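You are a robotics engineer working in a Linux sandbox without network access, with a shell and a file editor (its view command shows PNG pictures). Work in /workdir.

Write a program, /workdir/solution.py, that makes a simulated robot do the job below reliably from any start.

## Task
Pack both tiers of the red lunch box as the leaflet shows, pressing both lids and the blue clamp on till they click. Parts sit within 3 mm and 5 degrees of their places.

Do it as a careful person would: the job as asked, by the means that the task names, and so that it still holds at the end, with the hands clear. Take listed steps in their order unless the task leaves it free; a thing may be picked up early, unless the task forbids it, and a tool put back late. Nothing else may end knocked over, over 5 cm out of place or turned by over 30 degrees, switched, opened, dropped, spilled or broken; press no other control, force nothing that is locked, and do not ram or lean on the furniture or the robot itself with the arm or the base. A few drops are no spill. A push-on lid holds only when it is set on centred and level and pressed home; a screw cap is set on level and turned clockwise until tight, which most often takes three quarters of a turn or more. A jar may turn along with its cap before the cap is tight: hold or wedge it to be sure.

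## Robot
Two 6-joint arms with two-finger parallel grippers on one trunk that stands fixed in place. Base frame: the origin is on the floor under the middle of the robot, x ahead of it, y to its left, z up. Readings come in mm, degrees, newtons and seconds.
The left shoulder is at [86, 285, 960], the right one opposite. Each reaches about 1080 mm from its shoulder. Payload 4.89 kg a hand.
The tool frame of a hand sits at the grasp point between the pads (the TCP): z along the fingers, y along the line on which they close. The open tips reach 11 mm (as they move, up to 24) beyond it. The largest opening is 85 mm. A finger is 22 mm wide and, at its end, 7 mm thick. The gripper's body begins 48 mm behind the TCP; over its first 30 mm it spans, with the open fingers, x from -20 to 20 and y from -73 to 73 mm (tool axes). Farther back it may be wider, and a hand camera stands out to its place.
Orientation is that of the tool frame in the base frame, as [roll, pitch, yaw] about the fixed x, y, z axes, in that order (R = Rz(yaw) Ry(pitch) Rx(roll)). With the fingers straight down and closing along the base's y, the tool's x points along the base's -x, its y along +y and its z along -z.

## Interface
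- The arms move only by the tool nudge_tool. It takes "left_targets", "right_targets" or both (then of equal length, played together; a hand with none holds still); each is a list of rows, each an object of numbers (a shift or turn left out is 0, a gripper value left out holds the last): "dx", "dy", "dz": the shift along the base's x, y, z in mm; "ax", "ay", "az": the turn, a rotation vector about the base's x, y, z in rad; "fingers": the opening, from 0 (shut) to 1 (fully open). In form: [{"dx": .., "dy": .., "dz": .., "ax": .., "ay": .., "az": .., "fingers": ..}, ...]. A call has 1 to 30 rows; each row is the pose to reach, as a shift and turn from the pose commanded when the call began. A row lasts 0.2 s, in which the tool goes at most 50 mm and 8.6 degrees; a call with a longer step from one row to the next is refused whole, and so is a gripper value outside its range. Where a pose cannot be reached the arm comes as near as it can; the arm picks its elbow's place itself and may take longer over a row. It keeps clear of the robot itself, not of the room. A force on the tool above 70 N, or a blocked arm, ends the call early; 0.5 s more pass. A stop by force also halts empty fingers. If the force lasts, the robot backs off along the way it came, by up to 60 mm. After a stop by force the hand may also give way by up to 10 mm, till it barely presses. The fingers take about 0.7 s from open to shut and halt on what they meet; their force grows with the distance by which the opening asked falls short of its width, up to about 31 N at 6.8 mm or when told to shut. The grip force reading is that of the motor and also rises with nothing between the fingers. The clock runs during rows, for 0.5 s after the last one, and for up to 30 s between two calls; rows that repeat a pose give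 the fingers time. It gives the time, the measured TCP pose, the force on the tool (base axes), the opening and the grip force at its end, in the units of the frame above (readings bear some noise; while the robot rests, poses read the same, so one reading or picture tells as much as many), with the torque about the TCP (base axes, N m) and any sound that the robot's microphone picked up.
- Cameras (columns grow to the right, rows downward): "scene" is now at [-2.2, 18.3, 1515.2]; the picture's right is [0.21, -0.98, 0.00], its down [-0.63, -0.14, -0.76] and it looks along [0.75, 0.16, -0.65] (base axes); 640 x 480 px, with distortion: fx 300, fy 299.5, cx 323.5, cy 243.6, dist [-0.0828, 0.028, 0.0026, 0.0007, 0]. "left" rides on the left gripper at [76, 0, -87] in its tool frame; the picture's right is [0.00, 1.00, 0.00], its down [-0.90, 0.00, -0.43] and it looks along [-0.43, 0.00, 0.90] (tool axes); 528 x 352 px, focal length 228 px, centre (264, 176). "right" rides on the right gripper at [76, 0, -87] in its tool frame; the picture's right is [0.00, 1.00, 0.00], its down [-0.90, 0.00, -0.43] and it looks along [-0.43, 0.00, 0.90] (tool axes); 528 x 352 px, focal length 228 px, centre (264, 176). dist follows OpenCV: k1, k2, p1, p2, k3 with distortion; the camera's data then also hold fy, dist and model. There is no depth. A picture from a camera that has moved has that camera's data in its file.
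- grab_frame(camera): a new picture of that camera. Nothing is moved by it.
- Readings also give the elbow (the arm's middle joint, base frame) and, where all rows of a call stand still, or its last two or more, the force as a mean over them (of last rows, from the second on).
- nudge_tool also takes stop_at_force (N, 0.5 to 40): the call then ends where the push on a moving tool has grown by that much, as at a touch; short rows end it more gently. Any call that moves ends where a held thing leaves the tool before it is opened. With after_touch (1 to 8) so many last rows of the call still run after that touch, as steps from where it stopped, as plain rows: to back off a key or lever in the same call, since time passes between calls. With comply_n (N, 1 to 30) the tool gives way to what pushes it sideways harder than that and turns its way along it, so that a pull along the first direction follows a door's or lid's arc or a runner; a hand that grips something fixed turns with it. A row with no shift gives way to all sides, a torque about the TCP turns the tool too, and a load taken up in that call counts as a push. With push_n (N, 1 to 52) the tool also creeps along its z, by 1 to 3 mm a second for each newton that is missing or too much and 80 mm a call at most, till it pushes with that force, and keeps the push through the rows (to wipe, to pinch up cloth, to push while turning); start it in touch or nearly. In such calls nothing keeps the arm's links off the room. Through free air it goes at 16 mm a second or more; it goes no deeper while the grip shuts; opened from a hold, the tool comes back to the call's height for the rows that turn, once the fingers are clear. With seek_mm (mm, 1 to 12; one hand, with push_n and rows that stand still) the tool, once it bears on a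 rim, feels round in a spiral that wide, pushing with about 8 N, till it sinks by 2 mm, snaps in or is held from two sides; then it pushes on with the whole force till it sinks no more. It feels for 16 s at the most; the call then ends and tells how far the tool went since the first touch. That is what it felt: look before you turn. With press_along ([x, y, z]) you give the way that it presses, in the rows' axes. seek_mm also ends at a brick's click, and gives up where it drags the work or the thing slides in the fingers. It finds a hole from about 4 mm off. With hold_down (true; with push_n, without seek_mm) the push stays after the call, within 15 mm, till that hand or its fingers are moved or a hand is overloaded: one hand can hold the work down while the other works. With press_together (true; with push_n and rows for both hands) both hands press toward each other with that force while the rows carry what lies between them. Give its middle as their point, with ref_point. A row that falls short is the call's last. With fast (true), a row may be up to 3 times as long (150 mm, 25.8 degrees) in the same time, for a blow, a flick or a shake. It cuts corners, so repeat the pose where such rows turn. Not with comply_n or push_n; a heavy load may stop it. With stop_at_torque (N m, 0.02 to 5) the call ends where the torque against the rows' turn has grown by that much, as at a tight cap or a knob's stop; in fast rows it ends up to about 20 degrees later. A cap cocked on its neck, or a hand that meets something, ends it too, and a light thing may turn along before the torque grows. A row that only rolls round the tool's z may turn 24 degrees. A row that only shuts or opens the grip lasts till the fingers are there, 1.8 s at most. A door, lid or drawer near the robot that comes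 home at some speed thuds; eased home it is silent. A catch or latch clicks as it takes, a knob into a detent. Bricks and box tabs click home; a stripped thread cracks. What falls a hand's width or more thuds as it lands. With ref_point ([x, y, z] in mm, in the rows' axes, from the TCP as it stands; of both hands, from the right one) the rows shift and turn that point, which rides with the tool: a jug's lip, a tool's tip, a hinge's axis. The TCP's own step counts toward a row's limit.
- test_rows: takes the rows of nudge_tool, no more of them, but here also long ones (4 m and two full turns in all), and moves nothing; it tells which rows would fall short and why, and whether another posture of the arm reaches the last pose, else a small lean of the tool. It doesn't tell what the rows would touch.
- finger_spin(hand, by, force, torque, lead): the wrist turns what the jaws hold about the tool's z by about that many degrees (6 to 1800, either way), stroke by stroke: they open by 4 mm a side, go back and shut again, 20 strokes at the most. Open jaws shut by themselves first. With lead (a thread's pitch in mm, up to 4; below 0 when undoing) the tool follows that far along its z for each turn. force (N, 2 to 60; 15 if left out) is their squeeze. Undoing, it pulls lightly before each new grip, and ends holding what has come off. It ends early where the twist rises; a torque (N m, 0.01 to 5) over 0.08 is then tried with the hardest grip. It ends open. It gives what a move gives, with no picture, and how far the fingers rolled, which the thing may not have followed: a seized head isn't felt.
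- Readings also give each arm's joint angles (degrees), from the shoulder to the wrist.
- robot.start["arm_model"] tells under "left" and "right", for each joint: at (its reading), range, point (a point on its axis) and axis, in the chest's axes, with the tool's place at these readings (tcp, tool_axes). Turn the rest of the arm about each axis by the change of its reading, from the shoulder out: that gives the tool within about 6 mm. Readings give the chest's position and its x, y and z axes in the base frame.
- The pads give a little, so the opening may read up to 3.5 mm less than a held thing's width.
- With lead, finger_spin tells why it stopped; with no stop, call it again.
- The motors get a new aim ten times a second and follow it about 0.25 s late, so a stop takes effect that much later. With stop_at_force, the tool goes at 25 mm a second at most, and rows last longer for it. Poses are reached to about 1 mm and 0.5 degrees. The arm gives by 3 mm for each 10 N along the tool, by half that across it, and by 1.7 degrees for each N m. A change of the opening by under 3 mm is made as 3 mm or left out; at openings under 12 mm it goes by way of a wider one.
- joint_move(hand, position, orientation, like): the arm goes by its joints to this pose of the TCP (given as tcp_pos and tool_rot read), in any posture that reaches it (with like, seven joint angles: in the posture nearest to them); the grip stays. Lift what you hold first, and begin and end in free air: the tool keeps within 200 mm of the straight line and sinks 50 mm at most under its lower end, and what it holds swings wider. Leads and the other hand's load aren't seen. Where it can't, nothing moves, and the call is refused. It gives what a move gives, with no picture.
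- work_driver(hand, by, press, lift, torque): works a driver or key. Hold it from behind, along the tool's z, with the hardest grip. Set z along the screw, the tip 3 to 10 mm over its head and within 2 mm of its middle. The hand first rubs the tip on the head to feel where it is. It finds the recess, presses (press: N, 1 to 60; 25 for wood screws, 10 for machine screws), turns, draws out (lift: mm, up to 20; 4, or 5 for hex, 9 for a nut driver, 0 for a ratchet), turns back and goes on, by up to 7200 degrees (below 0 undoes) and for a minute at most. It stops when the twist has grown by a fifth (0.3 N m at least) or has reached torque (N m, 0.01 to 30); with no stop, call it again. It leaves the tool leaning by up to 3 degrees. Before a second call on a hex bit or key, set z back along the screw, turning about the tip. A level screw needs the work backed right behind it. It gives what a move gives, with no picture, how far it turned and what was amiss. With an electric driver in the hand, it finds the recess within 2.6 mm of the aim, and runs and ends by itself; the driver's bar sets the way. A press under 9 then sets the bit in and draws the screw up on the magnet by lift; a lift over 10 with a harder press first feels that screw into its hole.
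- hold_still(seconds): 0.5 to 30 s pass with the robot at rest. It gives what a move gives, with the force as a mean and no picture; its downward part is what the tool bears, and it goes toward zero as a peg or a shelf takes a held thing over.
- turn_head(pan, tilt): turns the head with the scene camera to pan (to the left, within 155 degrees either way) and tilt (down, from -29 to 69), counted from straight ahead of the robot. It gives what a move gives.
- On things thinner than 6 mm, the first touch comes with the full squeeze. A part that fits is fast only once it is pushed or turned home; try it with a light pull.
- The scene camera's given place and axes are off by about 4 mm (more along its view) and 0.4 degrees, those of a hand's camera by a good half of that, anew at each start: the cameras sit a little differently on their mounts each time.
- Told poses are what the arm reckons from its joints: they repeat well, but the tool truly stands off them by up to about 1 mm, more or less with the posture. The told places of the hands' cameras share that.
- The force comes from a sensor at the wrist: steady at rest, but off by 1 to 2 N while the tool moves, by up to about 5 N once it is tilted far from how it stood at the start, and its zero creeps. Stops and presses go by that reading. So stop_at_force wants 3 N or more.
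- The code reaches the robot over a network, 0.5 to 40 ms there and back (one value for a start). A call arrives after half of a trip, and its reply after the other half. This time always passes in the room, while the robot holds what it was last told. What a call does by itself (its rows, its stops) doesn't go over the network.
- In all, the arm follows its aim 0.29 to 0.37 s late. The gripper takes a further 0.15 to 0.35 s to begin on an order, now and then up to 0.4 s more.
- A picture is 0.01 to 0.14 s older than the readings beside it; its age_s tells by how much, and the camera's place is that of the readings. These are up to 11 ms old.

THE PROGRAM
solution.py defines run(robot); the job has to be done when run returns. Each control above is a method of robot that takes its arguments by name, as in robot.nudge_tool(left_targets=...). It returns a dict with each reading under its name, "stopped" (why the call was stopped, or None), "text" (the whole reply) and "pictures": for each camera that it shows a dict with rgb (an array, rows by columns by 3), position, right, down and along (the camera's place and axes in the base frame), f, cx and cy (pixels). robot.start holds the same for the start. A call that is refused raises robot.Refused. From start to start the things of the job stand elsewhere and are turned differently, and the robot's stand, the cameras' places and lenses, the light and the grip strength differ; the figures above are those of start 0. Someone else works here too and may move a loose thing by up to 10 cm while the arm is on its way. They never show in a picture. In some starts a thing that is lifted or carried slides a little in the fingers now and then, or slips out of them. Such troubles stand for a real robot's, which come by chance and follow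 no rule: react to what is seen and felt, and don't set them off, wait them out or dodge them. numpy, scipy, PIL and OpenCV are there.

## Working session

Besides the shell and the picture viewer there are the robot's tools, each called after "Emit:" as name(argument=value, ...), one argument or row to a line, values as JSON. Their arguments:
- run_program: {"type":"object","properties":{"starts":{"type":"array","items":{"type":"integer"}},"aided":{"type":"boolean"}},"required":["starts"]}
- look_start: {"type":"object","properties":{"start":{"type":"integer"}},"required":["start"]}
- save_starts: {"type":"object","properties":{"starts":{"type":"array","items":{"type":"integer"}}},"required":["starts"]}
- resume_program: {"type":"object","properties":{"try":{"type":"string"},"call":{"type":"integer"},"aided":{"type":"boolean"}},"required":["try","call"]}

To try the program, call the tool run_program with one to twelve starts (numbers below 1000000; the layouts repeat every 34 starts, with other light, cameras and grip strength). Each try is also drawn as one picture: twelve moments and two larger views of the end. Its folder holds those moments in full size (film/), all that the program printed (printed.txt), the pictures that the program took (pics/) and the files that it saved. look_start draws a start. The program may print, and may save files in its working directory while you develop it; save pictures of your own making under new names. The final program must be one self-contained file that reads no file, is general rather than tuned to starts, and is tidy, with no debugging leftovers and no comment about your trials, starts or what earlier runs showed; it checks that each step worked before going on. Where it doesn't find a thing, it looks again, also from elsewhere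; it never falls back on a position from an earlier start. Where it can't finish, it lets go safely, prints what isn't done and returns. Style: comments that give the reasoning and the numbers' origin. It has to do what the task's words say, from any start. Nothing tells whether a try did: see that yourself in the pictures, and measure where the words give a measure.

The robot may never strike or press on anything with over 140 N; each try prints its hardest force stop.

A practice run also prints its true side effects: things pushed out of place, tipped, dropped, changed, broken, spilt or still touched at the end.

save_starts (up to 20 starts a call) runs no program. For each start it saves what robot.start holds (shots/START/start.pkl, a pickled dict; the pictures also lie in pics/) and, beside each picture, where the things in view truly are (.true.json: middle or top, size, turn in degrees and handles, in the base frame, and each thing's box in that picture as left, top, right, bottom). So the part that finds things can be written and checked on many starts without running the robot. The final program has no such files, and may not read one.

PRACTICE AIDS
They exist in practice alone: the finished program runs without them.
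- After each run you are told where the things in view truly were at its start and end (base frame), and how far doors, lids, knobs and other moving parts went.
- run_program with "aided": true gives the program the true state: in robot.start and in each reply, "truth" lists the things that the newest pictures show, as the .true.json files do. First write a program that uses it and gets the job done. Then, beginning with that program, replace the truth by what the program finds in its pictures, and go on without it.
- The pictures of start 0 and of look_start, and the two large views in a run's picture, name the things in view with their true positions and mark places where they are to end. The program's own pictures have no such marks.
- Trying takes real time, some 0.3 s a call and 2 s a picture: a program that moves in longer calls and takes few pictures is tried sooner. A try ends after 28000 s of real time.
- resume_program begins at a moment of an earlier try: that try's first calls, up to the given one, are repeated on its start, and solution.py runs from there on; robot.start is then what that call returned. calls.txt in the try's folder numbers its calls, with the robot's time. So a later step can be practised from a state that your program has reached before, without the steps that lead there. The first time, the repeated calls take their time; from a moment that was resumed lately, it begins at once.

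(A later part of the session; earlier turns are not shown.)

```bash
cd /workdir; wc -l src/*.py; ls runs | tail -12; cat src/g_job.py
```

```text
   157 src/a_geometry.py
   176 src/b_shapes.py
   356 src/c_vision.py
   461 src/d_table.py
   339 src/e_arm.py
   247 src/f_plan.py
   476 src/g_job.py
  2212 total
031_start118
032_start102
033_start111
033_start112
033_start113
033_start114
033_start115
033_start116
033_start117
033_start119
033_start120
033_start137


# ------------------------------------------------------------------- the job

class Place:
    """Where the leaflet wants one part: on which base, where along and across the box
    and turned how, and how high its bottom then is over the table."""

    def __init__(self, shape, base, x, y, yaw, level):
        self.shape, self.base, self.level = shape, base, TABLE + level
        self.local = pose((x, y, 0), turn(Z * yaw))
        self.thing, self.done = None, False
        self.tries = self.arrivals = 0

    def pose(self, base):
        place = base.pose @ self.local
        return pose(np.r_[place[:2, 3], self.level + self.shape.half[2]], place[:3, :3])


def leaflet():
    """The leaflet's steps in their order.  x runs along the box toward the end with the
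    ribs; the places were measured on the leaflet's drawings, with the box as the scale."""
    return [Place(shape, base, x, y, yaw, level) for shape, base, level, yaw, spots in (
        (DIVIDER, BOX, 4, 90, [(26, 0)]),
        (ROLL, BOX, 4, 90, [(-65, 0), (-29.8, 0), (5.4, 0)]),
        (TOAST, BOX, 4, 90, [(41.7, 0), (68.6, 0)]),
        (INNER_LID, BOX, 41, 0, [(0, 0)]),
        (TIER, INNER_LID, 55, 0, [(0, 0)]),
        (SALAD, TIER, 63.7, 0, [(-58.2, 0)]),
        (STEW, TIER, 63.7, 0, [(58.2, 0)]),
        (OMELETTE, TIER, 63.7, 0, [(0, 35.4), (0, 12.4)]),
        (SAUSAGE, TIER, 63.7, 0, [(0, -11.8), (0, -35.2)]),
        (BROCCOLI, TIER, 63.7, 0, [(-55.2, 36), (55.2, 36)]),
        (TOMATO, TIER, 63.7, 0, [(-55.2, -36), (55.2, -36)]),
        (LID, TIER, 96, 0, [(0, 0)]),
        (CLAMP, LID, 15, 90, [(0, 0)])) for x, y in spots]


CLICKING = (INNER_LID, LID, CLAMP)
# The left camera's places (x, y), headings and slants that show its half of the table
# from three sides; the right one's are mirrored.
SURVEY = ((780, 440, 90, 25), (780, 230, 90, 25), (740, 30, 80, 25), (700, 120, 10, 30), (540, 110, 0, 30),
          (560, 450, 0, 30), (720, 430, 0, 30), (780, 560, -90, 25), (780, 300, -90, 25), (720, 80, -70, 30))


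class Job:
    def __init__(self, robot):
        self.table = Table()
        self.arms = [Arm(robot, side, self.table) for side in ('left', 'right')]
        self.active = self.arms[0]
        self.places = leaflet()
        self.surveys = 0
        self.strayed = None         # a part of the box that has to be found again

    def use(self, arm):
        """Only one arm at a time is over the table."""
        for other in self.arms:
            if other is not arm:
                other.park()
        self.active = arm
        return arm

    def base_of(self, place):
        return self.table.of(place.base)[0]

    # ---- looking

    def survey(self):
        """Pictures of the whole table, each time from somewhat different places."""
        shift = np.array(((0, 0, 0), (30, 60, -25), (-20, -60, -25))[self.surveys % 3])
        self.surveys += 1
        views = []
        for arm in self.arms:
            self.use(arm).set_fingers(OPEN)
            for x, y, course, slant in SURVEY:
                eye = (np.array([x, y, 1050]) + shift) * (1, arm.sign, 1)
                arm.travel(arm.within_reach([arm.viewpoint(eye, arm.sign * course, slant)])[0])
                views.append(arm.look())
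        return views

    def take_stock(self):
        for arm in self.arms:
            arm.park()
        views = self.survey()
        for arm in self.arms:
            greys = np.vstack([view.greys()[1] for view in views if view.camera is arm.camera])
            arm.camera.balance = np.median(greys / greys.mean(1, keepdims=True), 0).astype(np.float32)
        if self.table.take_stock(views):
            views += self.survey()
            self.table.find_stock(views)
        if not self.table.of(BOX):
            raise Trouble('the lunch box is not to be seen')
        self.table.face_box(views)
        for arm in self.arms[::-1]:
            tried = []
            while len(tried) < 3 and not self.attempt(self.touch_table, arm, tried):
                self.attempt(self.inspect, self.table.of(BOX)[0])
            for view in views:
                if view.camera is arm.camera:
                    view.tool = shifted(view.tool, Z * arm.bias)
                    view.update()
        self.table.calibrate(views)
        self.strayed = self.table.of(BOX)[0]

    def touch_table(self, arm, tried):
        """Ties the arm's heights to the table, by a touch on a free spot near the box
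        that was not tried before; returns whether it could."""
        room = self.table.room(self.table.without(self.table.board) + tried)
        merit = np.minimum(room, 60) - np.linalg.norm(MAP[..., :2] - self.table.of(BOX)[0].middle[:2], axis=2) / 20
        merit += np.minimum(spare_reach(arm, MAP + Z * (TABLE + 60)) - 20, 0)
        spot = MAP[np.unravel_index(np.argmax(merit), merit.shape)]
        tried.append(Thing(STEW, pose(spot)))
        level, space = float(self.table.ground(spot)), arm.space()
        tools = [pose(spot + Z * (level + tip_reach(16)), turn(Z * yaw) @ turn(Y * 180)) for yaw in range(-90, 91, 30)]
        tool = max(tools, key=lambda tool: space.shaft(arm, tool, 16, ROOMY) - arm.strain(tool))
        self.use(arm).set_fingers(16)
        arm.travel(shifted(tool, Z * 20))
        if not arm.go(shifted(tool, Z * -10), 2, stop_at_force=4):
            raise Trouble('the table is lower than it looks')
        arm.go(shifted(arm.aim, Z * -2.5), pressing=True)
        bias = level + tip_reach(arm.opening) - arm.tool[2, 3]
        arm.rise(25)
        if abs(bias) < 3:       # the arm's reckoning is better than that, so something lay in the way
            arm.bias = bias
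            arm.tool = arm.aim = shifted(arm.tool, Z * bias)
        return abs(bias) < 3

    def looker(self, thing):
        """The arm that reaches the thing best, with a preference for the one at work."""
        return self.use(max(self.arms, key=lambda arm: min(spare_reach(arm, thing.middle), 60) + 25 * (arm is self.active)))

    def inspect(self, thing):
        """Measures a thing from close by.  If it isn't where it was, looks ever farther afield."""
        for attempt in range(4):
            arm = self.looker(thing)
            views = arm.look_at(thing, 3 if thing.shape in (ROLL, TOAST, BROCCOLI) else 2)
            self.table.notice(views, thing)
            # A poor fit is only believed once a look from elsewhere has found nothing better.
            least = 0.43 if attempt == 0 and thing.shape.form == 'long' and not thing.packed else FOUND
            if (self.table.locate(thing, views, 15) and thing.score > least
                    and support(thing, views[-1:], self.table.without(thing)) > 0.2):
                return views
            print(f'The {thing.shape.name} is not where it was; looking for it.')
            thing.packed &= thing.shape in FLOORS
            if not (attempt < 2 and self.table.locate(thing, arm.look_at(thing, 3, 130), 160)):
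                views = self.survey()
                self.table.notice(views, thing)
                self.table.locate(thing, views, 1e4)
        raise Trouble(f'the {thing.shape.name} is not to be found')

    # ---- handling

    def take(self, thing, move):
        arm, grip = self.use(move.arm), move.grip
        space = self.table.space(thing, thing.pose)
        tool = move.start @ grip.tool
        arm.set_fingers(space.widest(arm, tool, grip.width))
        arm.travel(arm.within_reach([tool @ pose(Z * -35)])[0])

        # A last look: someone may have moved it, and this arm's own camera knows best.
        views, before, others = [arm.look()], thing.pose, self.table.without(thing)
        fit([thing], views, [leeway((2, 2, 0.5), (0.5, 0.5, 2))], others, (5, 3, 2, 1.5))
        if support(thing, views, others) < 0.2:
            thing.pose = before
            raise Mishap(f'the {thing.shape.name} has gone from under the hand')
        tool = thing.pose @ inverse(before) @ tool
        arm.go(tool @ pose(Z * -25))
        if arm.go(tool, 4, stop_at_force=6):
            arm.go(tool @ pose(Z * -35))
            raise Mishap(f'the fingers met something beside the {thing.shape.name}')
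        if not arm.close_on(grip):
            self.let_go(arm, space.widest(arm, tool, grip.width), 35)
            raise Mishap(f'the fingers missed the {thing.shape.name}')
        arm.load, arm.hold, arm.grip = thing, inverse(grip.tool), grip
        thing.pose, thing.packed, thing.origin = arm.tool @ arm.hold, False, thing.middle

    def let_go(self, arm, opening, lift):
        arm.load = None
        arm.set_fingers(opening)
        arm.rise(lift)

    def measure_load(self, arm):
        """Finds how a rigid part really sits in the hand, and returns a view of the rest.
        Food is squeezed out of shape, so it is better measured once it is set down."""
        thing = arm.load
        if not arm.feels_load():
            raise Mishap(f'the {thing.shape.name} has slipped out of the hand')
        view, others, before, results = arm.look(), self.table.without(thing), thing.pose, []
        around = view.ignoring(thing)
        if thing.shape.form == 'flat':
            # The pads square it up, but it may slide and swivel between them.
            prior = leeway((3, 0.7, 1), (0.3, 6, 1), arm.tool[:3, :3])
            for sag in (0, 5, 10):
                thing.pose = shifted(before, Z * -sag)
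                fit([thing], [view], [prior], others, (10, 6, 4, 3, 2, 1.5))
                results.append((weakest_support(thing, [view], others) - sag / 70, thing.pose))
            thing.score, thing.pose = max(results, key=lambda result: result[0])
            # Held by the very tips, it would give way when it is felt into its place.
            if thing.score < 0.35 or before[2, 3] - thing.middle[2] > 5:
                raise Mishap(f'the {thing.shape.name} does not sit in the hand as it should')
            arm.hold = inverse(arm.tool) @ thing.pose
        return around

    @staticmethod
    def tool_for(arm, goal):
        """The tool pose that puts the load at the goal; round food may face any way."""
        if arm.load.shape.form == 'round':
            planned = goal @ arm.grip.tool
            held = planned @ arm.hold
            goal = pose(goal[:3, 3], turn_onto(held[:3, 2], goal[:3, 2]) @ held[:3, :3])
        return goal @ inverse(arm.hold)

    def put(self, arm, goal, place=None):
        """Sets the load down at the goal, which is its place or a free spot."""
        thing = arm.load
        arm.rise(float(self.table.space(thing, thing.pose).lift(thing.corners()[:, 2].min())))
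        lift = Z * self.table.space(thing, goal).lift(moved(goal, thing.shape.corners)[:, 2].min())
        # From over the place too little of the base shows, so it is first seen from elsewhere.  The
        # hand keeps its attitude, which makes the camera's errors the same for the part and its base.
        hover, lookouts, views = shifted(self.tool_for(arm, goal), lift), [], []
        if place and thing.shape in (INNER_LID, TIER, LID):
            lookouts = [shifted(hover, 15 * Z + side * 110 * goal[:3, 1]) for side in (-1, 1)]
        elif place and thing.shape.form != 'flat':
            lookouts = [arm.overview(hover[:3, :3], self.base_of(place))]
        for tool in lookouts:
            arm.travel(arm.clear_above(tool))
            views.append(arm.look().ignoring(thing))
        arm.travel(hover)
        views.append(self.measure_load(arm))
        if place:
            base = self.base_of(place)
            relative = inverse(base.pose) @ goal
            if not self.table.follow(base, views, thing):
                self.strayed = base
                raise Mishap(f'the {base.shape.name} is not where it was')
            goal = base.pose @ relative
        else:
            self.table.notice(views, thing)
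        tool, space = self.tool_for(arm, goal), self.table.space(thing, goal)
        if place and space.shaft(arm, tool, round(arm.opening)) < -1.5:
            raise Mishap(f'the {thing.shape.name} has shifted too far in the hand')
        arm.go(arm.within_reach([shifted(tool, lift)])[0])
        if place and thing.shape.form == 'flat':
            self.seat(arm, goal)
        else:
            arm.go(shifted(tool, Z * -0.3), 3, stop_at_force=4)
            if arm.tool[2, 3] - tool[2, 3] > 4:
                arm.rise(lift[2])
                raise Mishap(f'the {thing.shape.name} met something on its way down')
        self.let_go(arm, space.widest(arm, arm.tool, arm.grip.width), lift[2])

    def correction(self, thing, move):
        """The move's goal, if packed food can get there without being lifted out; else None."""
        goal = min(twins(thing.shape, move.goal), key=lambda twin: np.abs(twin - move.start).sum())
        way = moved(goal, thing.shape.corners) - moved(move.start, thing.shape.corners)
        if (thing.packed and thing.shape.form != 'flat' and np.linalg.norm(way, axis=1).max() < 8
                and self.table.space(thing, goal).shaft(move.arm, goal @ move.grip.tool, move.grip.width + SNUG) > -0.5):
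            return goal
        return None

    def correct(self, arm, step):
        """Shifts the load by a small step, in its own axes.  That is more exact than setting it down
        anew, since the step was measured against the box in the very same pictures."""
        thing, tool = arm.load, arm.load.pose @ step @ arm.grip.tool
        space = self.table.space(thing, tool @ arm.hold)
        arm.go(shifted(arm.aim, Z * 2))
        arm.go(shifted(tool, Z * 2), 2)
        arm.go(tool, 2, stop_at_force=4)
        self.let_go(arm, space.widest(arm, arm.tool, arm.grip.width), float(space.lift(thing.level)))

    def seat(self, arm, goal):
        """Lowers a rigid part into its place, where it has about half a millimetre of play."""
        thing, fitting, offset = arm.load, Fitting(arm.load.shape), np.zeros(3)
        arm.clicked = False
        for _ in range(14):
            tool = goal @ pose((*offset[:2], 0), turn(Z * offset[2])) @ inverse(arm.hold)
            arm.go(pose(np.r_[tool[:2, 3], arm.tool[2, 3]], tool[:3, :3]))
            free = arm.sense()
            arm.go(shifted(tool, Z * -1), 1.5, stop_at_force=4)
            above, tried = arm.tool[2, 3] - tool[2, 3], inverse(goal) @ thing.pose
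            if above < 0.6 * fitting.heights.min():
                if self.press_home(arm, tool):
                    return
                lever = np.zeros(2)
            else:
                lever = self.feel(arm, free)
            offset = fitting.next_offset(np.r_[tried[:2, 3], heading(tried[:3, 0])], above, lever)
            arm.go(shifted(arm.tool, Z * (max(fitting.heights.min() - above, 0) + 3)))
        arm.rise(30)
        raise Mishap(f'the {thing.shape.name} does not go in')

    @staticmethod
    def press_home(arm, tool):
        """Presses the part down, till it clicks if it has a catch; returns whether it did."""
        catch = arm.load.shape in CLICKING
        while not arm.clicked and arm.force[2] < (38 if catch else 5) and arm.aim[2, 3] > tool[2, 3] - 18:
            arm.go(shifted(arm.aim, Z * -2), pressing=True)
        arm.go(shifted(arm.aim, Z * (arm.tool[2, 3] - arm.aim[2, 3])))
        return arm.clicked or not catch

    @staticmethod
    def feel(arm, free):
        """Presses lightly on whatever is in the way.  The torque tells where the part bears."""
        arm.go(shifted(arm.aim, Z * -2.5), pressing=True)
        force, torque, _ = (now - before for now, before in zip(arm.sense(), free))
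        drop = arm.tool[2, 3] - arm.load.corners()[:, 2].min()
        lever = np.cross(Z, torque + drop * np.cross(Z, force)) / max(force[2], 1)
        return moved(inverse(arm.load.pose), arm.tool[:3, 3] + lever)[:2]

    # ---- deciding

    def takers(self, place):
        """The arms that reach the place."""
        point = place.pose(self.base_of(place))[:3, 3] + Z * 70
        return [arm for arm in self.arms if spare_reach(arm, point) > 0] or self.arms

    def direct(self, thing, start, place, ignored=()):
        goal, there = place.pose(self.base_of(place)), copy.copy(thing)
        there.pose = start
        return best_move(self.arms, there, [(twin, 0) for twin in twins(thing.shape, goal)],
                         self.table.space(thing, start, ignored), self.table.space(thing, goal, ignored),
                         thing.shape.form == 'flat')

    def aside(self, thing, takers, keep_clear=(), ignored=()):
        goals = resting_goals(self.table, thing, free_spots(self.table, thing, self.arms, takers, keep_clear))
        return best_move(self.arms, thing, goals, self.table.space(thing, thing.pose, ignored),
                         Space(self.table, self.table.without(thing))) if goals else None

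    def plan(self, thing, place, ignored=()):
        """The next move toward a place, and whether it gets there.  A detour by a free spot
        is worth it where it saves much leaning or squeezing."""
        direct = self.direct(thing, thing.pose, place, ignored)
        if direct and direct.cost < 11:
            return direct, True
        detour = self.aside(thing, self.takers(place), ignored=ignored)
        if detour and angle(detour.goal[:3, 2], Z) < 5:
            then = self.direct(thing, detour.goal, place, ignored)
            if not then or (direct and direct.cost < detour.cost + then.cost + 3):
                return direct, True
        return (direct, True) if direct and (not detour or direct.cost < detour.cost) else (detour, False)

    def carry(self, thing, move, place=None):
        if not move:
            raise Mishap(f'there is no way to move the {thing.shape.name}')
        thing.mishaps += 1      # unless all goes well
        near = self.correction(thing, move) if place else None
        self.take(thing, move)
        if near is None:
            self.put(move.arm, move.goal, place)
        else:
            self.correct(move.arm, inverse(move.start) @ near)
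        thing.mishaps -= 1
        if place:
            thing.packed, thing.level = True, place.level
            place.arrivals += 1
            if thing.shape in CLICKING:
                thing.pose, place.done = place.pose(self.base_of(place)), True

    def make_room(self, thing, place):
        """Moves away a loose neighbour that keeps the hand from the thing or its place."""
        goal = Thing(thing.shape, place.pose(self.base_of(place)))
        loose = sorted((other for other in self.table.without(thing)[2:] if not other.packed), key=lambda other: min(
            cKDTree(other.cloud()).query([thing.middle + 30 * Z, goal.middle + 60 * Z])[0]))
        for count in range(1, min(len(loose), 4) + 1):
            if self.plan(thing, place, loose[:count])[0]:
                blocker = loose[count - 1]
                self.inspect(blocker)
                self.carry(blocker, self.aside(blocker, self.arms, [Thing(LID, thing.pose), Thing(BOARD, goal.pose)]))
                return
        raise Mishap(f'the {thing.shape.name} cannot be gripped')

    def draw_box_near(self):
        """Makes the next move toward having the box within reach; returns whether it is."""
        box = self.table.of(BOX)[0]
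        goal, in_way = nearer_box(self.table, self.arms, [place for place in self.places if not place.done])
        if np.allclose(goal, box.pose):
            return True
        thing = min(in_way, key=lambda thing: thing.tilt, default=box)
        self.inspect(thing)
        if in_way:
            self.carry(thing, self.aside(thing, self.arms, [Thing(BOX, goal @ pose(shift)) for shift in block((-12, 12), (-12, 12), [0])]))
        else:
            self.carry(box, best_move(self.arms, box, [(goal, 0)], self.table.space(box, box.pose), self.table.space(box, goal)))
            box.packed = True
            self.inspect(box)
        return False

    def recover(self):
        """Empties the hand after a mishap.  What it may still hold is set down on a free spot."""
        arm = self.active
        thing = arm.load
        if not thing:
            return
        if not arm.feels_load():
            self.let_go(arm, arm.opening, 20)
            thing.pose = self.table.settled(thing)
            return
        goals = resting_goals(self.table, thing, free_spots(self.table, thing, [arm], [arm]))
        goal = End(arm, arm.space(), thing.shape, goals, [arm.grip], False).best(0, 1e3)[1]
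        tool = self.tool_for(arm, pose(goals[0][0][:3, 3], thing.pose[:3, :3]) if goal is None else goal)
        arm.travel(shifted(tool, Z * 40))
        arm.go(tool, 3, stop_at_force=4)
        self.let_go(arm, arm.grip.width + 16, 35)

    def attempt(self, step, *arguments):
        """Runs one step of the job and returns its result; None after a mishap."""
        try:
            self.recover()
            if self.strayed:
                self.inspect(self.strayed)
                self.strayed = None
            return step(*arguments)
        except Mishap as mishap:
            print(f'Trying again: {mishap}.')

    def misplaced(self, place, allowed):
        thing, goal = place.thing, place.pose(self.base_of(place))
        offset = thing.middle - goal[:3, 3]
        turned = {TOMATO: 0, SAUSAGE: mismatch(SAUSAGE, thing.pose, goal), BROCCOLI: thing.tilt / 8}.get(
            thing.shape, max(mismatch(thing.shape, thing.pose, goal), thing.tilt))
        return length(offset[:2]) > allowed or abs(offset[2]) > 2.5 or turned > allowed + 1.6

    def choose(self, place):
        """Of the loose parts of its kind, the one that lies best."""
        for _ in range(3):
            loose = [thing for thing in self.table.of(place.shape) if all(thing is not other.thing for other in self.places)]
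            if loose:
                return min(loose, key=lambda thing: thing.tilt + length(thing.middle - self.base_of(place).middle) / 20)
            self.table.find_stock(self.survey())
        raise Trouble(f'no {place.shape.name} is to be found')

    def work_on(self, place):
        """Looks at the place's part, and makes the next move if it isn't in place."""
        thing = place.thing = place.thing or self.choose(place)
        if place is self.places[0] and not thing.packed and place.tries < 8 and not self.draw_box_near():
            return
        views = self.inspect(thing)
        if thing.shape not in CLICKING and not self.misplaced(place, min(1.3 + 0.25 * place.arrivals, 2.5)):
            place.done, thing.packed, thing.level = True, True, place.level
            self.recheck(place, views)
            return
        move, arrives = self.plan(thing, place)
        if not move:
            self.make_room(thing, place)
            return
        self.carry(thing, move, place if arrives else None)

    def recheck(self, place, views):
        """The fingers may have nudged what was packed before."""
        for other in self.places:
            if other.done and other.base is place.base and other is not place:
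                others = self.table.without(other.thing)
                if in_view(other.thing, views, others):
                    fit([other.thing], views, [leeway((3, 3, 0.3), (1, 1, 4))], others, (5, 3, 2, 1.5))
                    other.done = not self.misplaced(other, 2.5)

    def pack(self):
        self.take_stock()
        while open_places := [place for place in self.places if not place.done]:
            place = open_places[0]
            if place.tries > 16:
                raise Trouble(f'the {place.shape.name} does not get into its place')
            self.attempt(self.work_on, place)
            place.tries += 1


def run(robot):
    job = Job(robot)
    try:
        job.pack()
        print('The lunch box is packed and closed.')
    except (Trouble, Mishap) as trouble:
        print(f'Stopping: {trouble}. Not done:', ', '.join(place.shape.name for place in job.places if not place.done))
    job.strayed = None
    for arm in (job.active, *job.arms):
        job.attempt(arm.park)
```

```bash
cd /workdir; cat src/e_arm.py
```

```text
# ---------------------------------------------------------------------- arms

FULL_STRETCH = 808      # upper arm and forearm are 425 and 392 long; the elbow stays a little bent
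ROOMY = 18              # clearance that is enough for travelling
WARY = TABLE + 140      # below this height the hand comes down slowly: the tallest part is 115 high
OPEN = 85
SNUG = 3                # how much wider than a part the fingers have to open at least
SLACK = 0.6             # least grip force on food; empty fingers read up to 0.2


def posture(sign, tools):
    """For tool poses: the arm's stretch, its last joint's angle, and points along its
    wrist and forearm.  The lengths are those of the robot's arm model."""
    shoulder = np.array([60, 420 * sign, 960])
    fingers, thumb = tools[..., :3, 2], tools[..., :3, 0]
    wrist = tools[..., :3, 3] - 242 * fingers - shoulder
    radius = np.maximum(np.hypot(wrist[..., 0], wrist[..., 1]), 135)
    swing = np.arctan2(wrist[..., 1], wrist[..., 0]) + sign * np.arcsin(134 / radius)
    aside = np.stack([-np.sin(swing), np.cos(swing), 0 * swing], -1)
    link = unit(np.cross(fingers, aside))
    joint = wrist - 100 * link
    forearm = joint + 134 * sign * aside
    roll = np.degrees(np.arctan2((thumb * np.cross(link, fingers)).sum(-1), -(thumb * link).sum(-1)))
    links = np.stack([joint, (joint + forearm) / 2] + [forearm * share for share in (1, 0.87, 0.74)], -2)
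    return np.linalg.norm(forearm, axis=-1), roll, links + shoulder


def blend(a, b, step=40, winding=0):
    """Poses from a to b, each at most a step and 7.5 degrees after the last.  The turn
    is split into a lean and a turn about the vertical, so what is level at both
    ends stays level on the way."""
    lean = turn_vector(turn_onto(b[2, :3], a[2, :3]))
    yaw = heading(b[:3, :3] @ (a[:3, :3] @ turn(lean))[0]) + winding
    shift = b[:3, 3] - a[:3, 3]
    count = int(max(length(shift) / step, (abs(yaw) + length(lean)) / 7.5)) + 1
    return [pose(a[:3, 3] + t * shift, turn(Z * yaw * t) @ a[:3, :3] @ turn(lean * t))
            for t in np.arange(1, count + 1) / count]


def block_gap(points, blocks, gap):
    """The least distance from the points to the blocks, if it is under the given gap."""
    for x0, x1, y0, y1, z0, z1 in blocks:
        x, y, z = points[:, (points[2] > z0 - gap) & (points[2] < z1 + gap)]
        apart = np.maximum.reduce([x0 - x, x - x1, y0 - y, y - y1, z0 - z, z - z1])
        gap = min(gap, apart.min(initial=gap))
    return float(gap)


@functools.lru_cache(maxsize=256)
def hand_corners(opening):
    return np.vstack([block((x0, x1), (-y1, y1), (z0, z1)) for x0, x1, _, y1, z0, z1 in hand_blocks(opening)])


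def hand_gap(tool, opening, points, gap=ROOMY):
    local = moved(inverse(tool).astype(np.float32), points).T
    local[1] = np.abs(local[1])
    return block_gap(local[:, (np.abs(local[0]) < 94 + gap) & (local[1] < 85 + gap)], hand_blocks(opening), gap)


class Space:
    """The room that the table and some things leave for an arm.  Where a part is taken
    or set down, the floor is what it rests on and the rim what it has to be lifted over."""

    def __init__(self, table, things, floor=TABLE, rim=TABLE):
        self.table, self.rim = table, rim
        self.middles = np.array([thing.middle for thing in things]).reshape(-1, 3)
        self.radii = np.array([thing.shape.radius for thing in things])
        self.clouds = []
        for thing in things:
            cloud, up = thing.cloud(), thing.shape.skin[:, 3:] @ thing.pose[2, :3]
            cloud = cloud[(up > -0.9) & (cloud[:, 2] > floor + 1) & ((up < 0.9) | (thing is not table.board))]
            self.clouds.append(cloud[np.argsort(cloud[:, 2])].astype(np.float32))

    def lift(self, bottom):
        """How far a part with its bottom at this height goes straight up to be free."""
        return np.maximum(self.rim + 12 - bottom, 25)

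    def points(self, around, radius):
        """The things' surface points near these places and not far below them."""
        apart = np.linalg.norm(self.middles[:, None] - around, axis=2).min(1) - self.radii
        lowest = around[:, 2].min() - radius
        return np.vstack([np.empty((0, 3), np.float32)]
                         + [cloud[np.searchsorted(cloud[:, 2], lowest):]
                            for cloud, near in zip(self.clouds, apart < radius + 60) if near])

    def headroom(self, points):
        return float((points[:, 2] - self.table.ground(points)).min())

    def gap(self, arm, tool, opening, enough=ROOMY):
        """The clearance of the hand and the arm from the things, up to what is enough."""
        corners = moved(tool, hand_corners(opening))
        links = posture(arm.sign, tool)[2]
        thick = 62      # the wrist's housings reach this far from their axes
        gap = min(enough, self.headroom(links) - thick) if self.headroom(corners) > -0.5 else -9
        if gap > 0:
            near = self.points(links, thick + gap)
            gap = min([gap] + [np.linalg.norm(near - link, axis=1).min(initial=1e3) - thick for link in links])
        return hand_gap(tool, opening, self.points(corners, gap), gap) if gap > 0 else gap

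    def shaft(self, arm, tool, opening, enough=12):
        """The clearance at a pose and on the way straight up from it."""
        for height in (0, 14, 30):
            enough = self.gap(arm, shifted(tool, Z * height), opening, enough) if enough > 0 else enough
        return enough

    def widest(self, arm, tool, width):
        """The opening that leaves the fingers as much room outside as toward the part."""
        return max((width + 2 * play for play in (1.5, 2, 3, 4, 5, 6.5, 8)), key=lambda opening: min(
            (opening - width) / 2, self.shaft(arm, tool, opening) + (opening - width) / 8))

    def load_gap(self, shape, place, enough=ROOMY):
        """The clearance of a part's bounding block."""
        corners = moved(place, shape.corners)
        local = moved(inverse(place), self.points(corners, enough)).T
        return block_gap(local, [np.c_[-shape.half, shape.half].ravel()], min(enough, self.headroom(corners)))


class Arm:
    """One arm with its gripper and camera, and the part that it holds."""

    def __init__(self, robot, side, table):
        self.robot, self.side, self.table = robot, side, table
        self.sign = 1 if side == 'left' else -1
        self.load = self.hold = self.grip = None    # the held part, its pose in the tool frame, the grip
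        self.clicked = False
        self.bias = 0.0                             # added to its heights; found by touching the table
        self.read(robot.start)
        self.aim = self.tool
        self.camera = Camera(robot.start['pictures'][side], self.tool)
        self.parking = pose((450, 560 * self.sign, 1050), turn(Y * 180))

    def read(self, reply):
        def value(name):
            return np.array(reply[f'{self.side}_{name}'], float)

        self.tool = pose(value('tcp_pos') + Z * self.bias,
                         Rotation.from_euler('xyz', value('tool_rot'), degrees=True).as_matrix())
        self.force, self.torque = value('contact_force'), 1000 * value('ft_torque')
        self.opening, self.squeeze = float(value('width')), float(value('grasp_force'))
        self.clicked |= any(sound in str(reply.get('heard')) for sound in ('snap', 'click'))
        if self.load:
            self.load.pose = self.tool @ self.hold

    def sense(self, count=4):
        """Force, torque (N mm) and grip force at rest, as means that even out their noise."""
        readings = []
        for _ in range(count):
            self.read(self.robot.hold_still(seconds=0.5))
            readings.append((self.force, self.torque, self.squeeze))
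        return [np.mean(values, 0) for values in zip(*readings)]

    def space(self):
        return Space(self.table, self.table.without(self.load))

    def strain(self, tools):
        """A cost for leaning and for nearing the arm's limits; infinite beyond them."""
        stretch, roll, _ = posture(self.sign, tools)
        lean = np.degrees(np.arccos(np.clip(-tools[..., 2, 2], -1, 1)))
        cost = (lean / 20) ** 2 + np.maximum(stretch - 780, 0) / 20 + np.maximum(np.abs(roll) - 120, 0) / 40
        return np.where((stretch < FULL_STRETCH) & (np.abs(roll) < 165) & (lean < 63), cost, np.inf)

    # ---- moving

    def nudge(self, poses, opening, **options):
        """One call of the robot's tool; returns why it was stopped, if it was."""
        rows = []
        for target in poses + poses[-1:]:
            values = np.r_[target[:3, 3] - self.aim[:3, 3],
                           np.radians(turn_vector(target[:3, :3] @ self.aim[:3, :3].T))]
            rows.append(dict(zip(('dx', 'dy', 'dz', 'ax', 'ay', 'az'), values.tolist())))
            if opening is not None:
                rows[-1]['fingers'] = float(np.clip((opening - 0.4) / OPEN, 0, 1))
        try:
            reply = self.robot.nudge_tool(**{f'{self.side}_targets': rows}, **options)
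        except self.robot.Refused as refusal:
            raise Mishap(f'a move was refused ({refusal})') from refusal
        self.read(reply)
        return reply['stopped'] or ''

    def play(self, poses, opening=None, pressing=False, **options):
        """Goes through the poses and comes to rest; returns whether a touch ended it early.
        Unless the tool is pressing, the next move counts from where it is measured."""
        target, alarms = poses[-1], 0
        while poses:
            batch, poses = poses[:20], poses[20:]       # 20 rows stay under half a turn
            stopped = self.nudge(batch, opening, **options)
            self.aim = batch[-1] if pressing and not stopped else self.tool
            if ('force' in stopped and 'stop_at_force' in options) or (stopped and opening is not None):
                return True
            if 'left the tool' in stopped and alarms < 4 and self.load and self.feels_load():
                # The pads only lost touch for a moment: go on from here.
                alarms += 1
                here = int(np.argmin([np.linalg.norm((tool - self.aim)[:3] * (300, 300, 300, 1)) for tool in batch]))
                poses = blend(self.aim, batch[here]) + batch[here + 1:] + poses
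            elif stopped:
                raise Mishap(f'the {self.side} arm was {stopped}')
        if not pressing and length(self.tool[:3, 3] - target[:3, 3]) > 6:
            raise Mishap(f'the {self.side} arm fell short')
        return False

    def go(self, target, step=25, **options):
        """Moves straight, so many mm in a row."""
        return self.play(blend(self.aim, target, step), **options)

    def rise(self, height):
        self.play(self.within_reach(blend(self.aim, shifted(self.aim, Z * height), 15)))

    def set_fingers(self, opening, rows=3):
        """The call is repeated if it ends early, as it does when the pads lose touch for a moment."""
        if abs(opening - self.opening) > 1:
            for _ in range(6):
                if not self.play([self.aim] * rows, opening):
                    break

    def close_on(self, grip):
        """Grips a part; returns whether the fingers hold it.  A gentle grip starts slack and is
        taken anew, a bit tighter each time, since the fingers make no steps under 3 mm."""
        if not grip.ask:
            self.set_fingers(0)
            # The pads give by up to 3.5 mm.
            return max(grip.width - 3.5, grip.width / 2) < self.opening < grip.width + 1.6
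        for tighter in np.arange(0, 2.2, 0.3):
            self.set_fingers(grip.ask - tighter, 6)
            if self.sense()[2] > SLACK:
                return True
            self.set_fingers(grip.width + SNUG)
        return False

    def feels_load(self):
        return self.sense()[2] > SLACK / 2 if self.grip.ask else self.opening > self.grip.width / 2

    def within_reach(self, poses):
        """The poses, drawn in toward the shoulder where they are too far."""
        poses = np.array(poses)
        for _ in range(4):
            stretch, _, links = posture(self.sign, poses)
            inward = unit((links[:, -1] - links[:, -2]) * (1, 1, 0))
            poses[:, :3, 3] += inward * np.maximum(stretch - FULL_STRETCH, 0)[:, None]
        return list(poses)

    def clearance(self, space, tool):
        opening = round(self.opening)
        gap = min(space.gap(self, tool, opening), space.headroom(moved(tool, hand_corners(opening))))
        return min(gap, space.load_gap(self.load.shape, tool @ self.hold)) if self.load else gap

    def clear_above(self, tool):
        """The lowest pose over this one that is within reach and has room all round."""
        space = self.space()
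        poses = self.within_reach([shifted(tool, Z * height) for height in range(0, 200, 10)])
        return next((tool for tool in poses if self.clearance(space, tool) >= ROOMY), poses[-1])

    def travel(self, target):
        """Goes up, across and down, as low as there is room, turning the way that
        the wrist's last joint allows."""
        space, start = self.space(), self.aim
        tight = min(self.clearance(space, start), self.clearance(space, target), 8) - 1
        for level in np.arange(min(start[2, 3], max(target[2, 3], WARY)), 1200, 25):
            ends = [shifted(end, Z * max(level - end[2, 3], 0)) for end in (start, target)]
            for winding in (0, -360, 360):
                across = self.within_reach(ends[:1] + blend(*ends, 40, winding))
                roll = posture(self.sign, np.array(across))[1]
                if np.abs(np.diff(roll)).max() > 90 or np.abs(roll).max() > 173:
                    continue
                up, down = (self.within_reach(blend(*pair)) for pair in ((start, ends[0]), (ends[1], target)))
                if (all(self.clearance(space, tool) >= ROOMY for tool in across)
                        and all(self.clearance(space, tool) > tight for tool in up + down)):
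                    high = [tool for tool in down if tool[2, 3] > min(WARY, ends[1][2, 3] - 3)]
                    self.play(up + across + high)
                    self.creep(down[len(high):])
                    return
        raise Mishap(f'the {self.side} arm has no free way')

    def creep(self, poses):
        """Goes slowly down to where someone may have put something since the last look."""
        start = self.aim
        if poses and self.play(poses, stop_at_force=10):
            self.go(start)
            raise Mishap(f'the {self.side} hand met something that has been moved')

    def park(self):
        if length(self.tool[:3, 3] - self.parking[:3, 3]) > 10:
            self.travel(self.parking)

    # ---- looking

    def look(self):
        """A picture from where the hand is."""
        rgb = self.robot.grab_frame(camera=self.side)['pictures'][self.side]['rgb']
        return View(rgb, self.camera, self.tool, self.opening)

    def viewpoint(self, eye, course, slant, ray=Z):
        """The tool pose in which a ray of the camera starts at the eye, and runs with this
        heading at this angle from straight down."""
        ray = self.camera.mount[:3, :3] @ ray
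        axes = turn(Z * course) @ turn(Y * (180 - slant)) @ turn_onto(ray, Z)
        return pose(eye - axes @ self.camera.mount[:3, 3], axes)

    def overview(self, axes, thing):
        """The tool pose with this attitude from which all of a big part shows beyond the fingers."""
        target = moved(self.camera.mount, 250 * np.array([0, -0.35, 1]))
        return pose(thing.middle + Z * thing.shape.half[2] - axes @ target, axes)

    def viewpoints(self, thing, count, distance):
        """Tool poses from which much of the thing shows, from different sides."""
        space, others = self.space(), self.table.without(thing)
        rays = unit(np.array([(0, -0.18, 1), (0, 0.1, 1)]))     # over the fingers or between them
        options = []
        for course, slant, ray in itertools.product(range(0, 360, 30), (22, 34, 46), rays):
            sight = turn(Z * course) @ turn(Y * -slant) @ -Z
            tool = self.viewpoint(thing.middle - distance * sight, course, slant, ray)
            strain = float(self.strain(tool))
            if strain < 9 and self.clearance(space, tool) >= ROOMY:
                seen = seen_skin(thing, View(None, self.camera, tool, self.opening), others, thing.shape.sparse)[1]
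                options.append((tool, sight, seen, strain, float(posture(self.sign, tool)[1])))
        chosen, roll = [], posture(self.sign, self.tool)[1]

        def worth(option):
            _, sight, seen, strain, its_roll = option
            new = seen & ~np.any([other[2] for other in chosen] + [~seen], axis=0)
            apart = min([1.0] + [angle(sight, other[1]) / 50 for other in chosen])
            return (new.sum() + seen.sum() * apart) / (1 + strain / 20 + abs(its_roll - roll) / 1500)

        while options and len(chosen) < count:
            chosen.append(options.pop(int(np.argmax([worth(option) for option in options]))))
        return [option[0] for option in sorted(chosen, key=lambda option: abs(option[4] - roll))]

    def look_at(self, thing, count=2, farther=0):
        """Pictures of the thing from several sides, from where it fills a fifth or more of their height."""
        self.set_fingers(OPEN)
        views = []
        for extra in (0, 50, 100):
            for tool in self.viewpoints(thing, count - len(views), 150 + thing.shape.radius + farther + extra):
                self.travel(tool)
                views.append(self.look())
            if len(views) == count:
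                break
        return views
```

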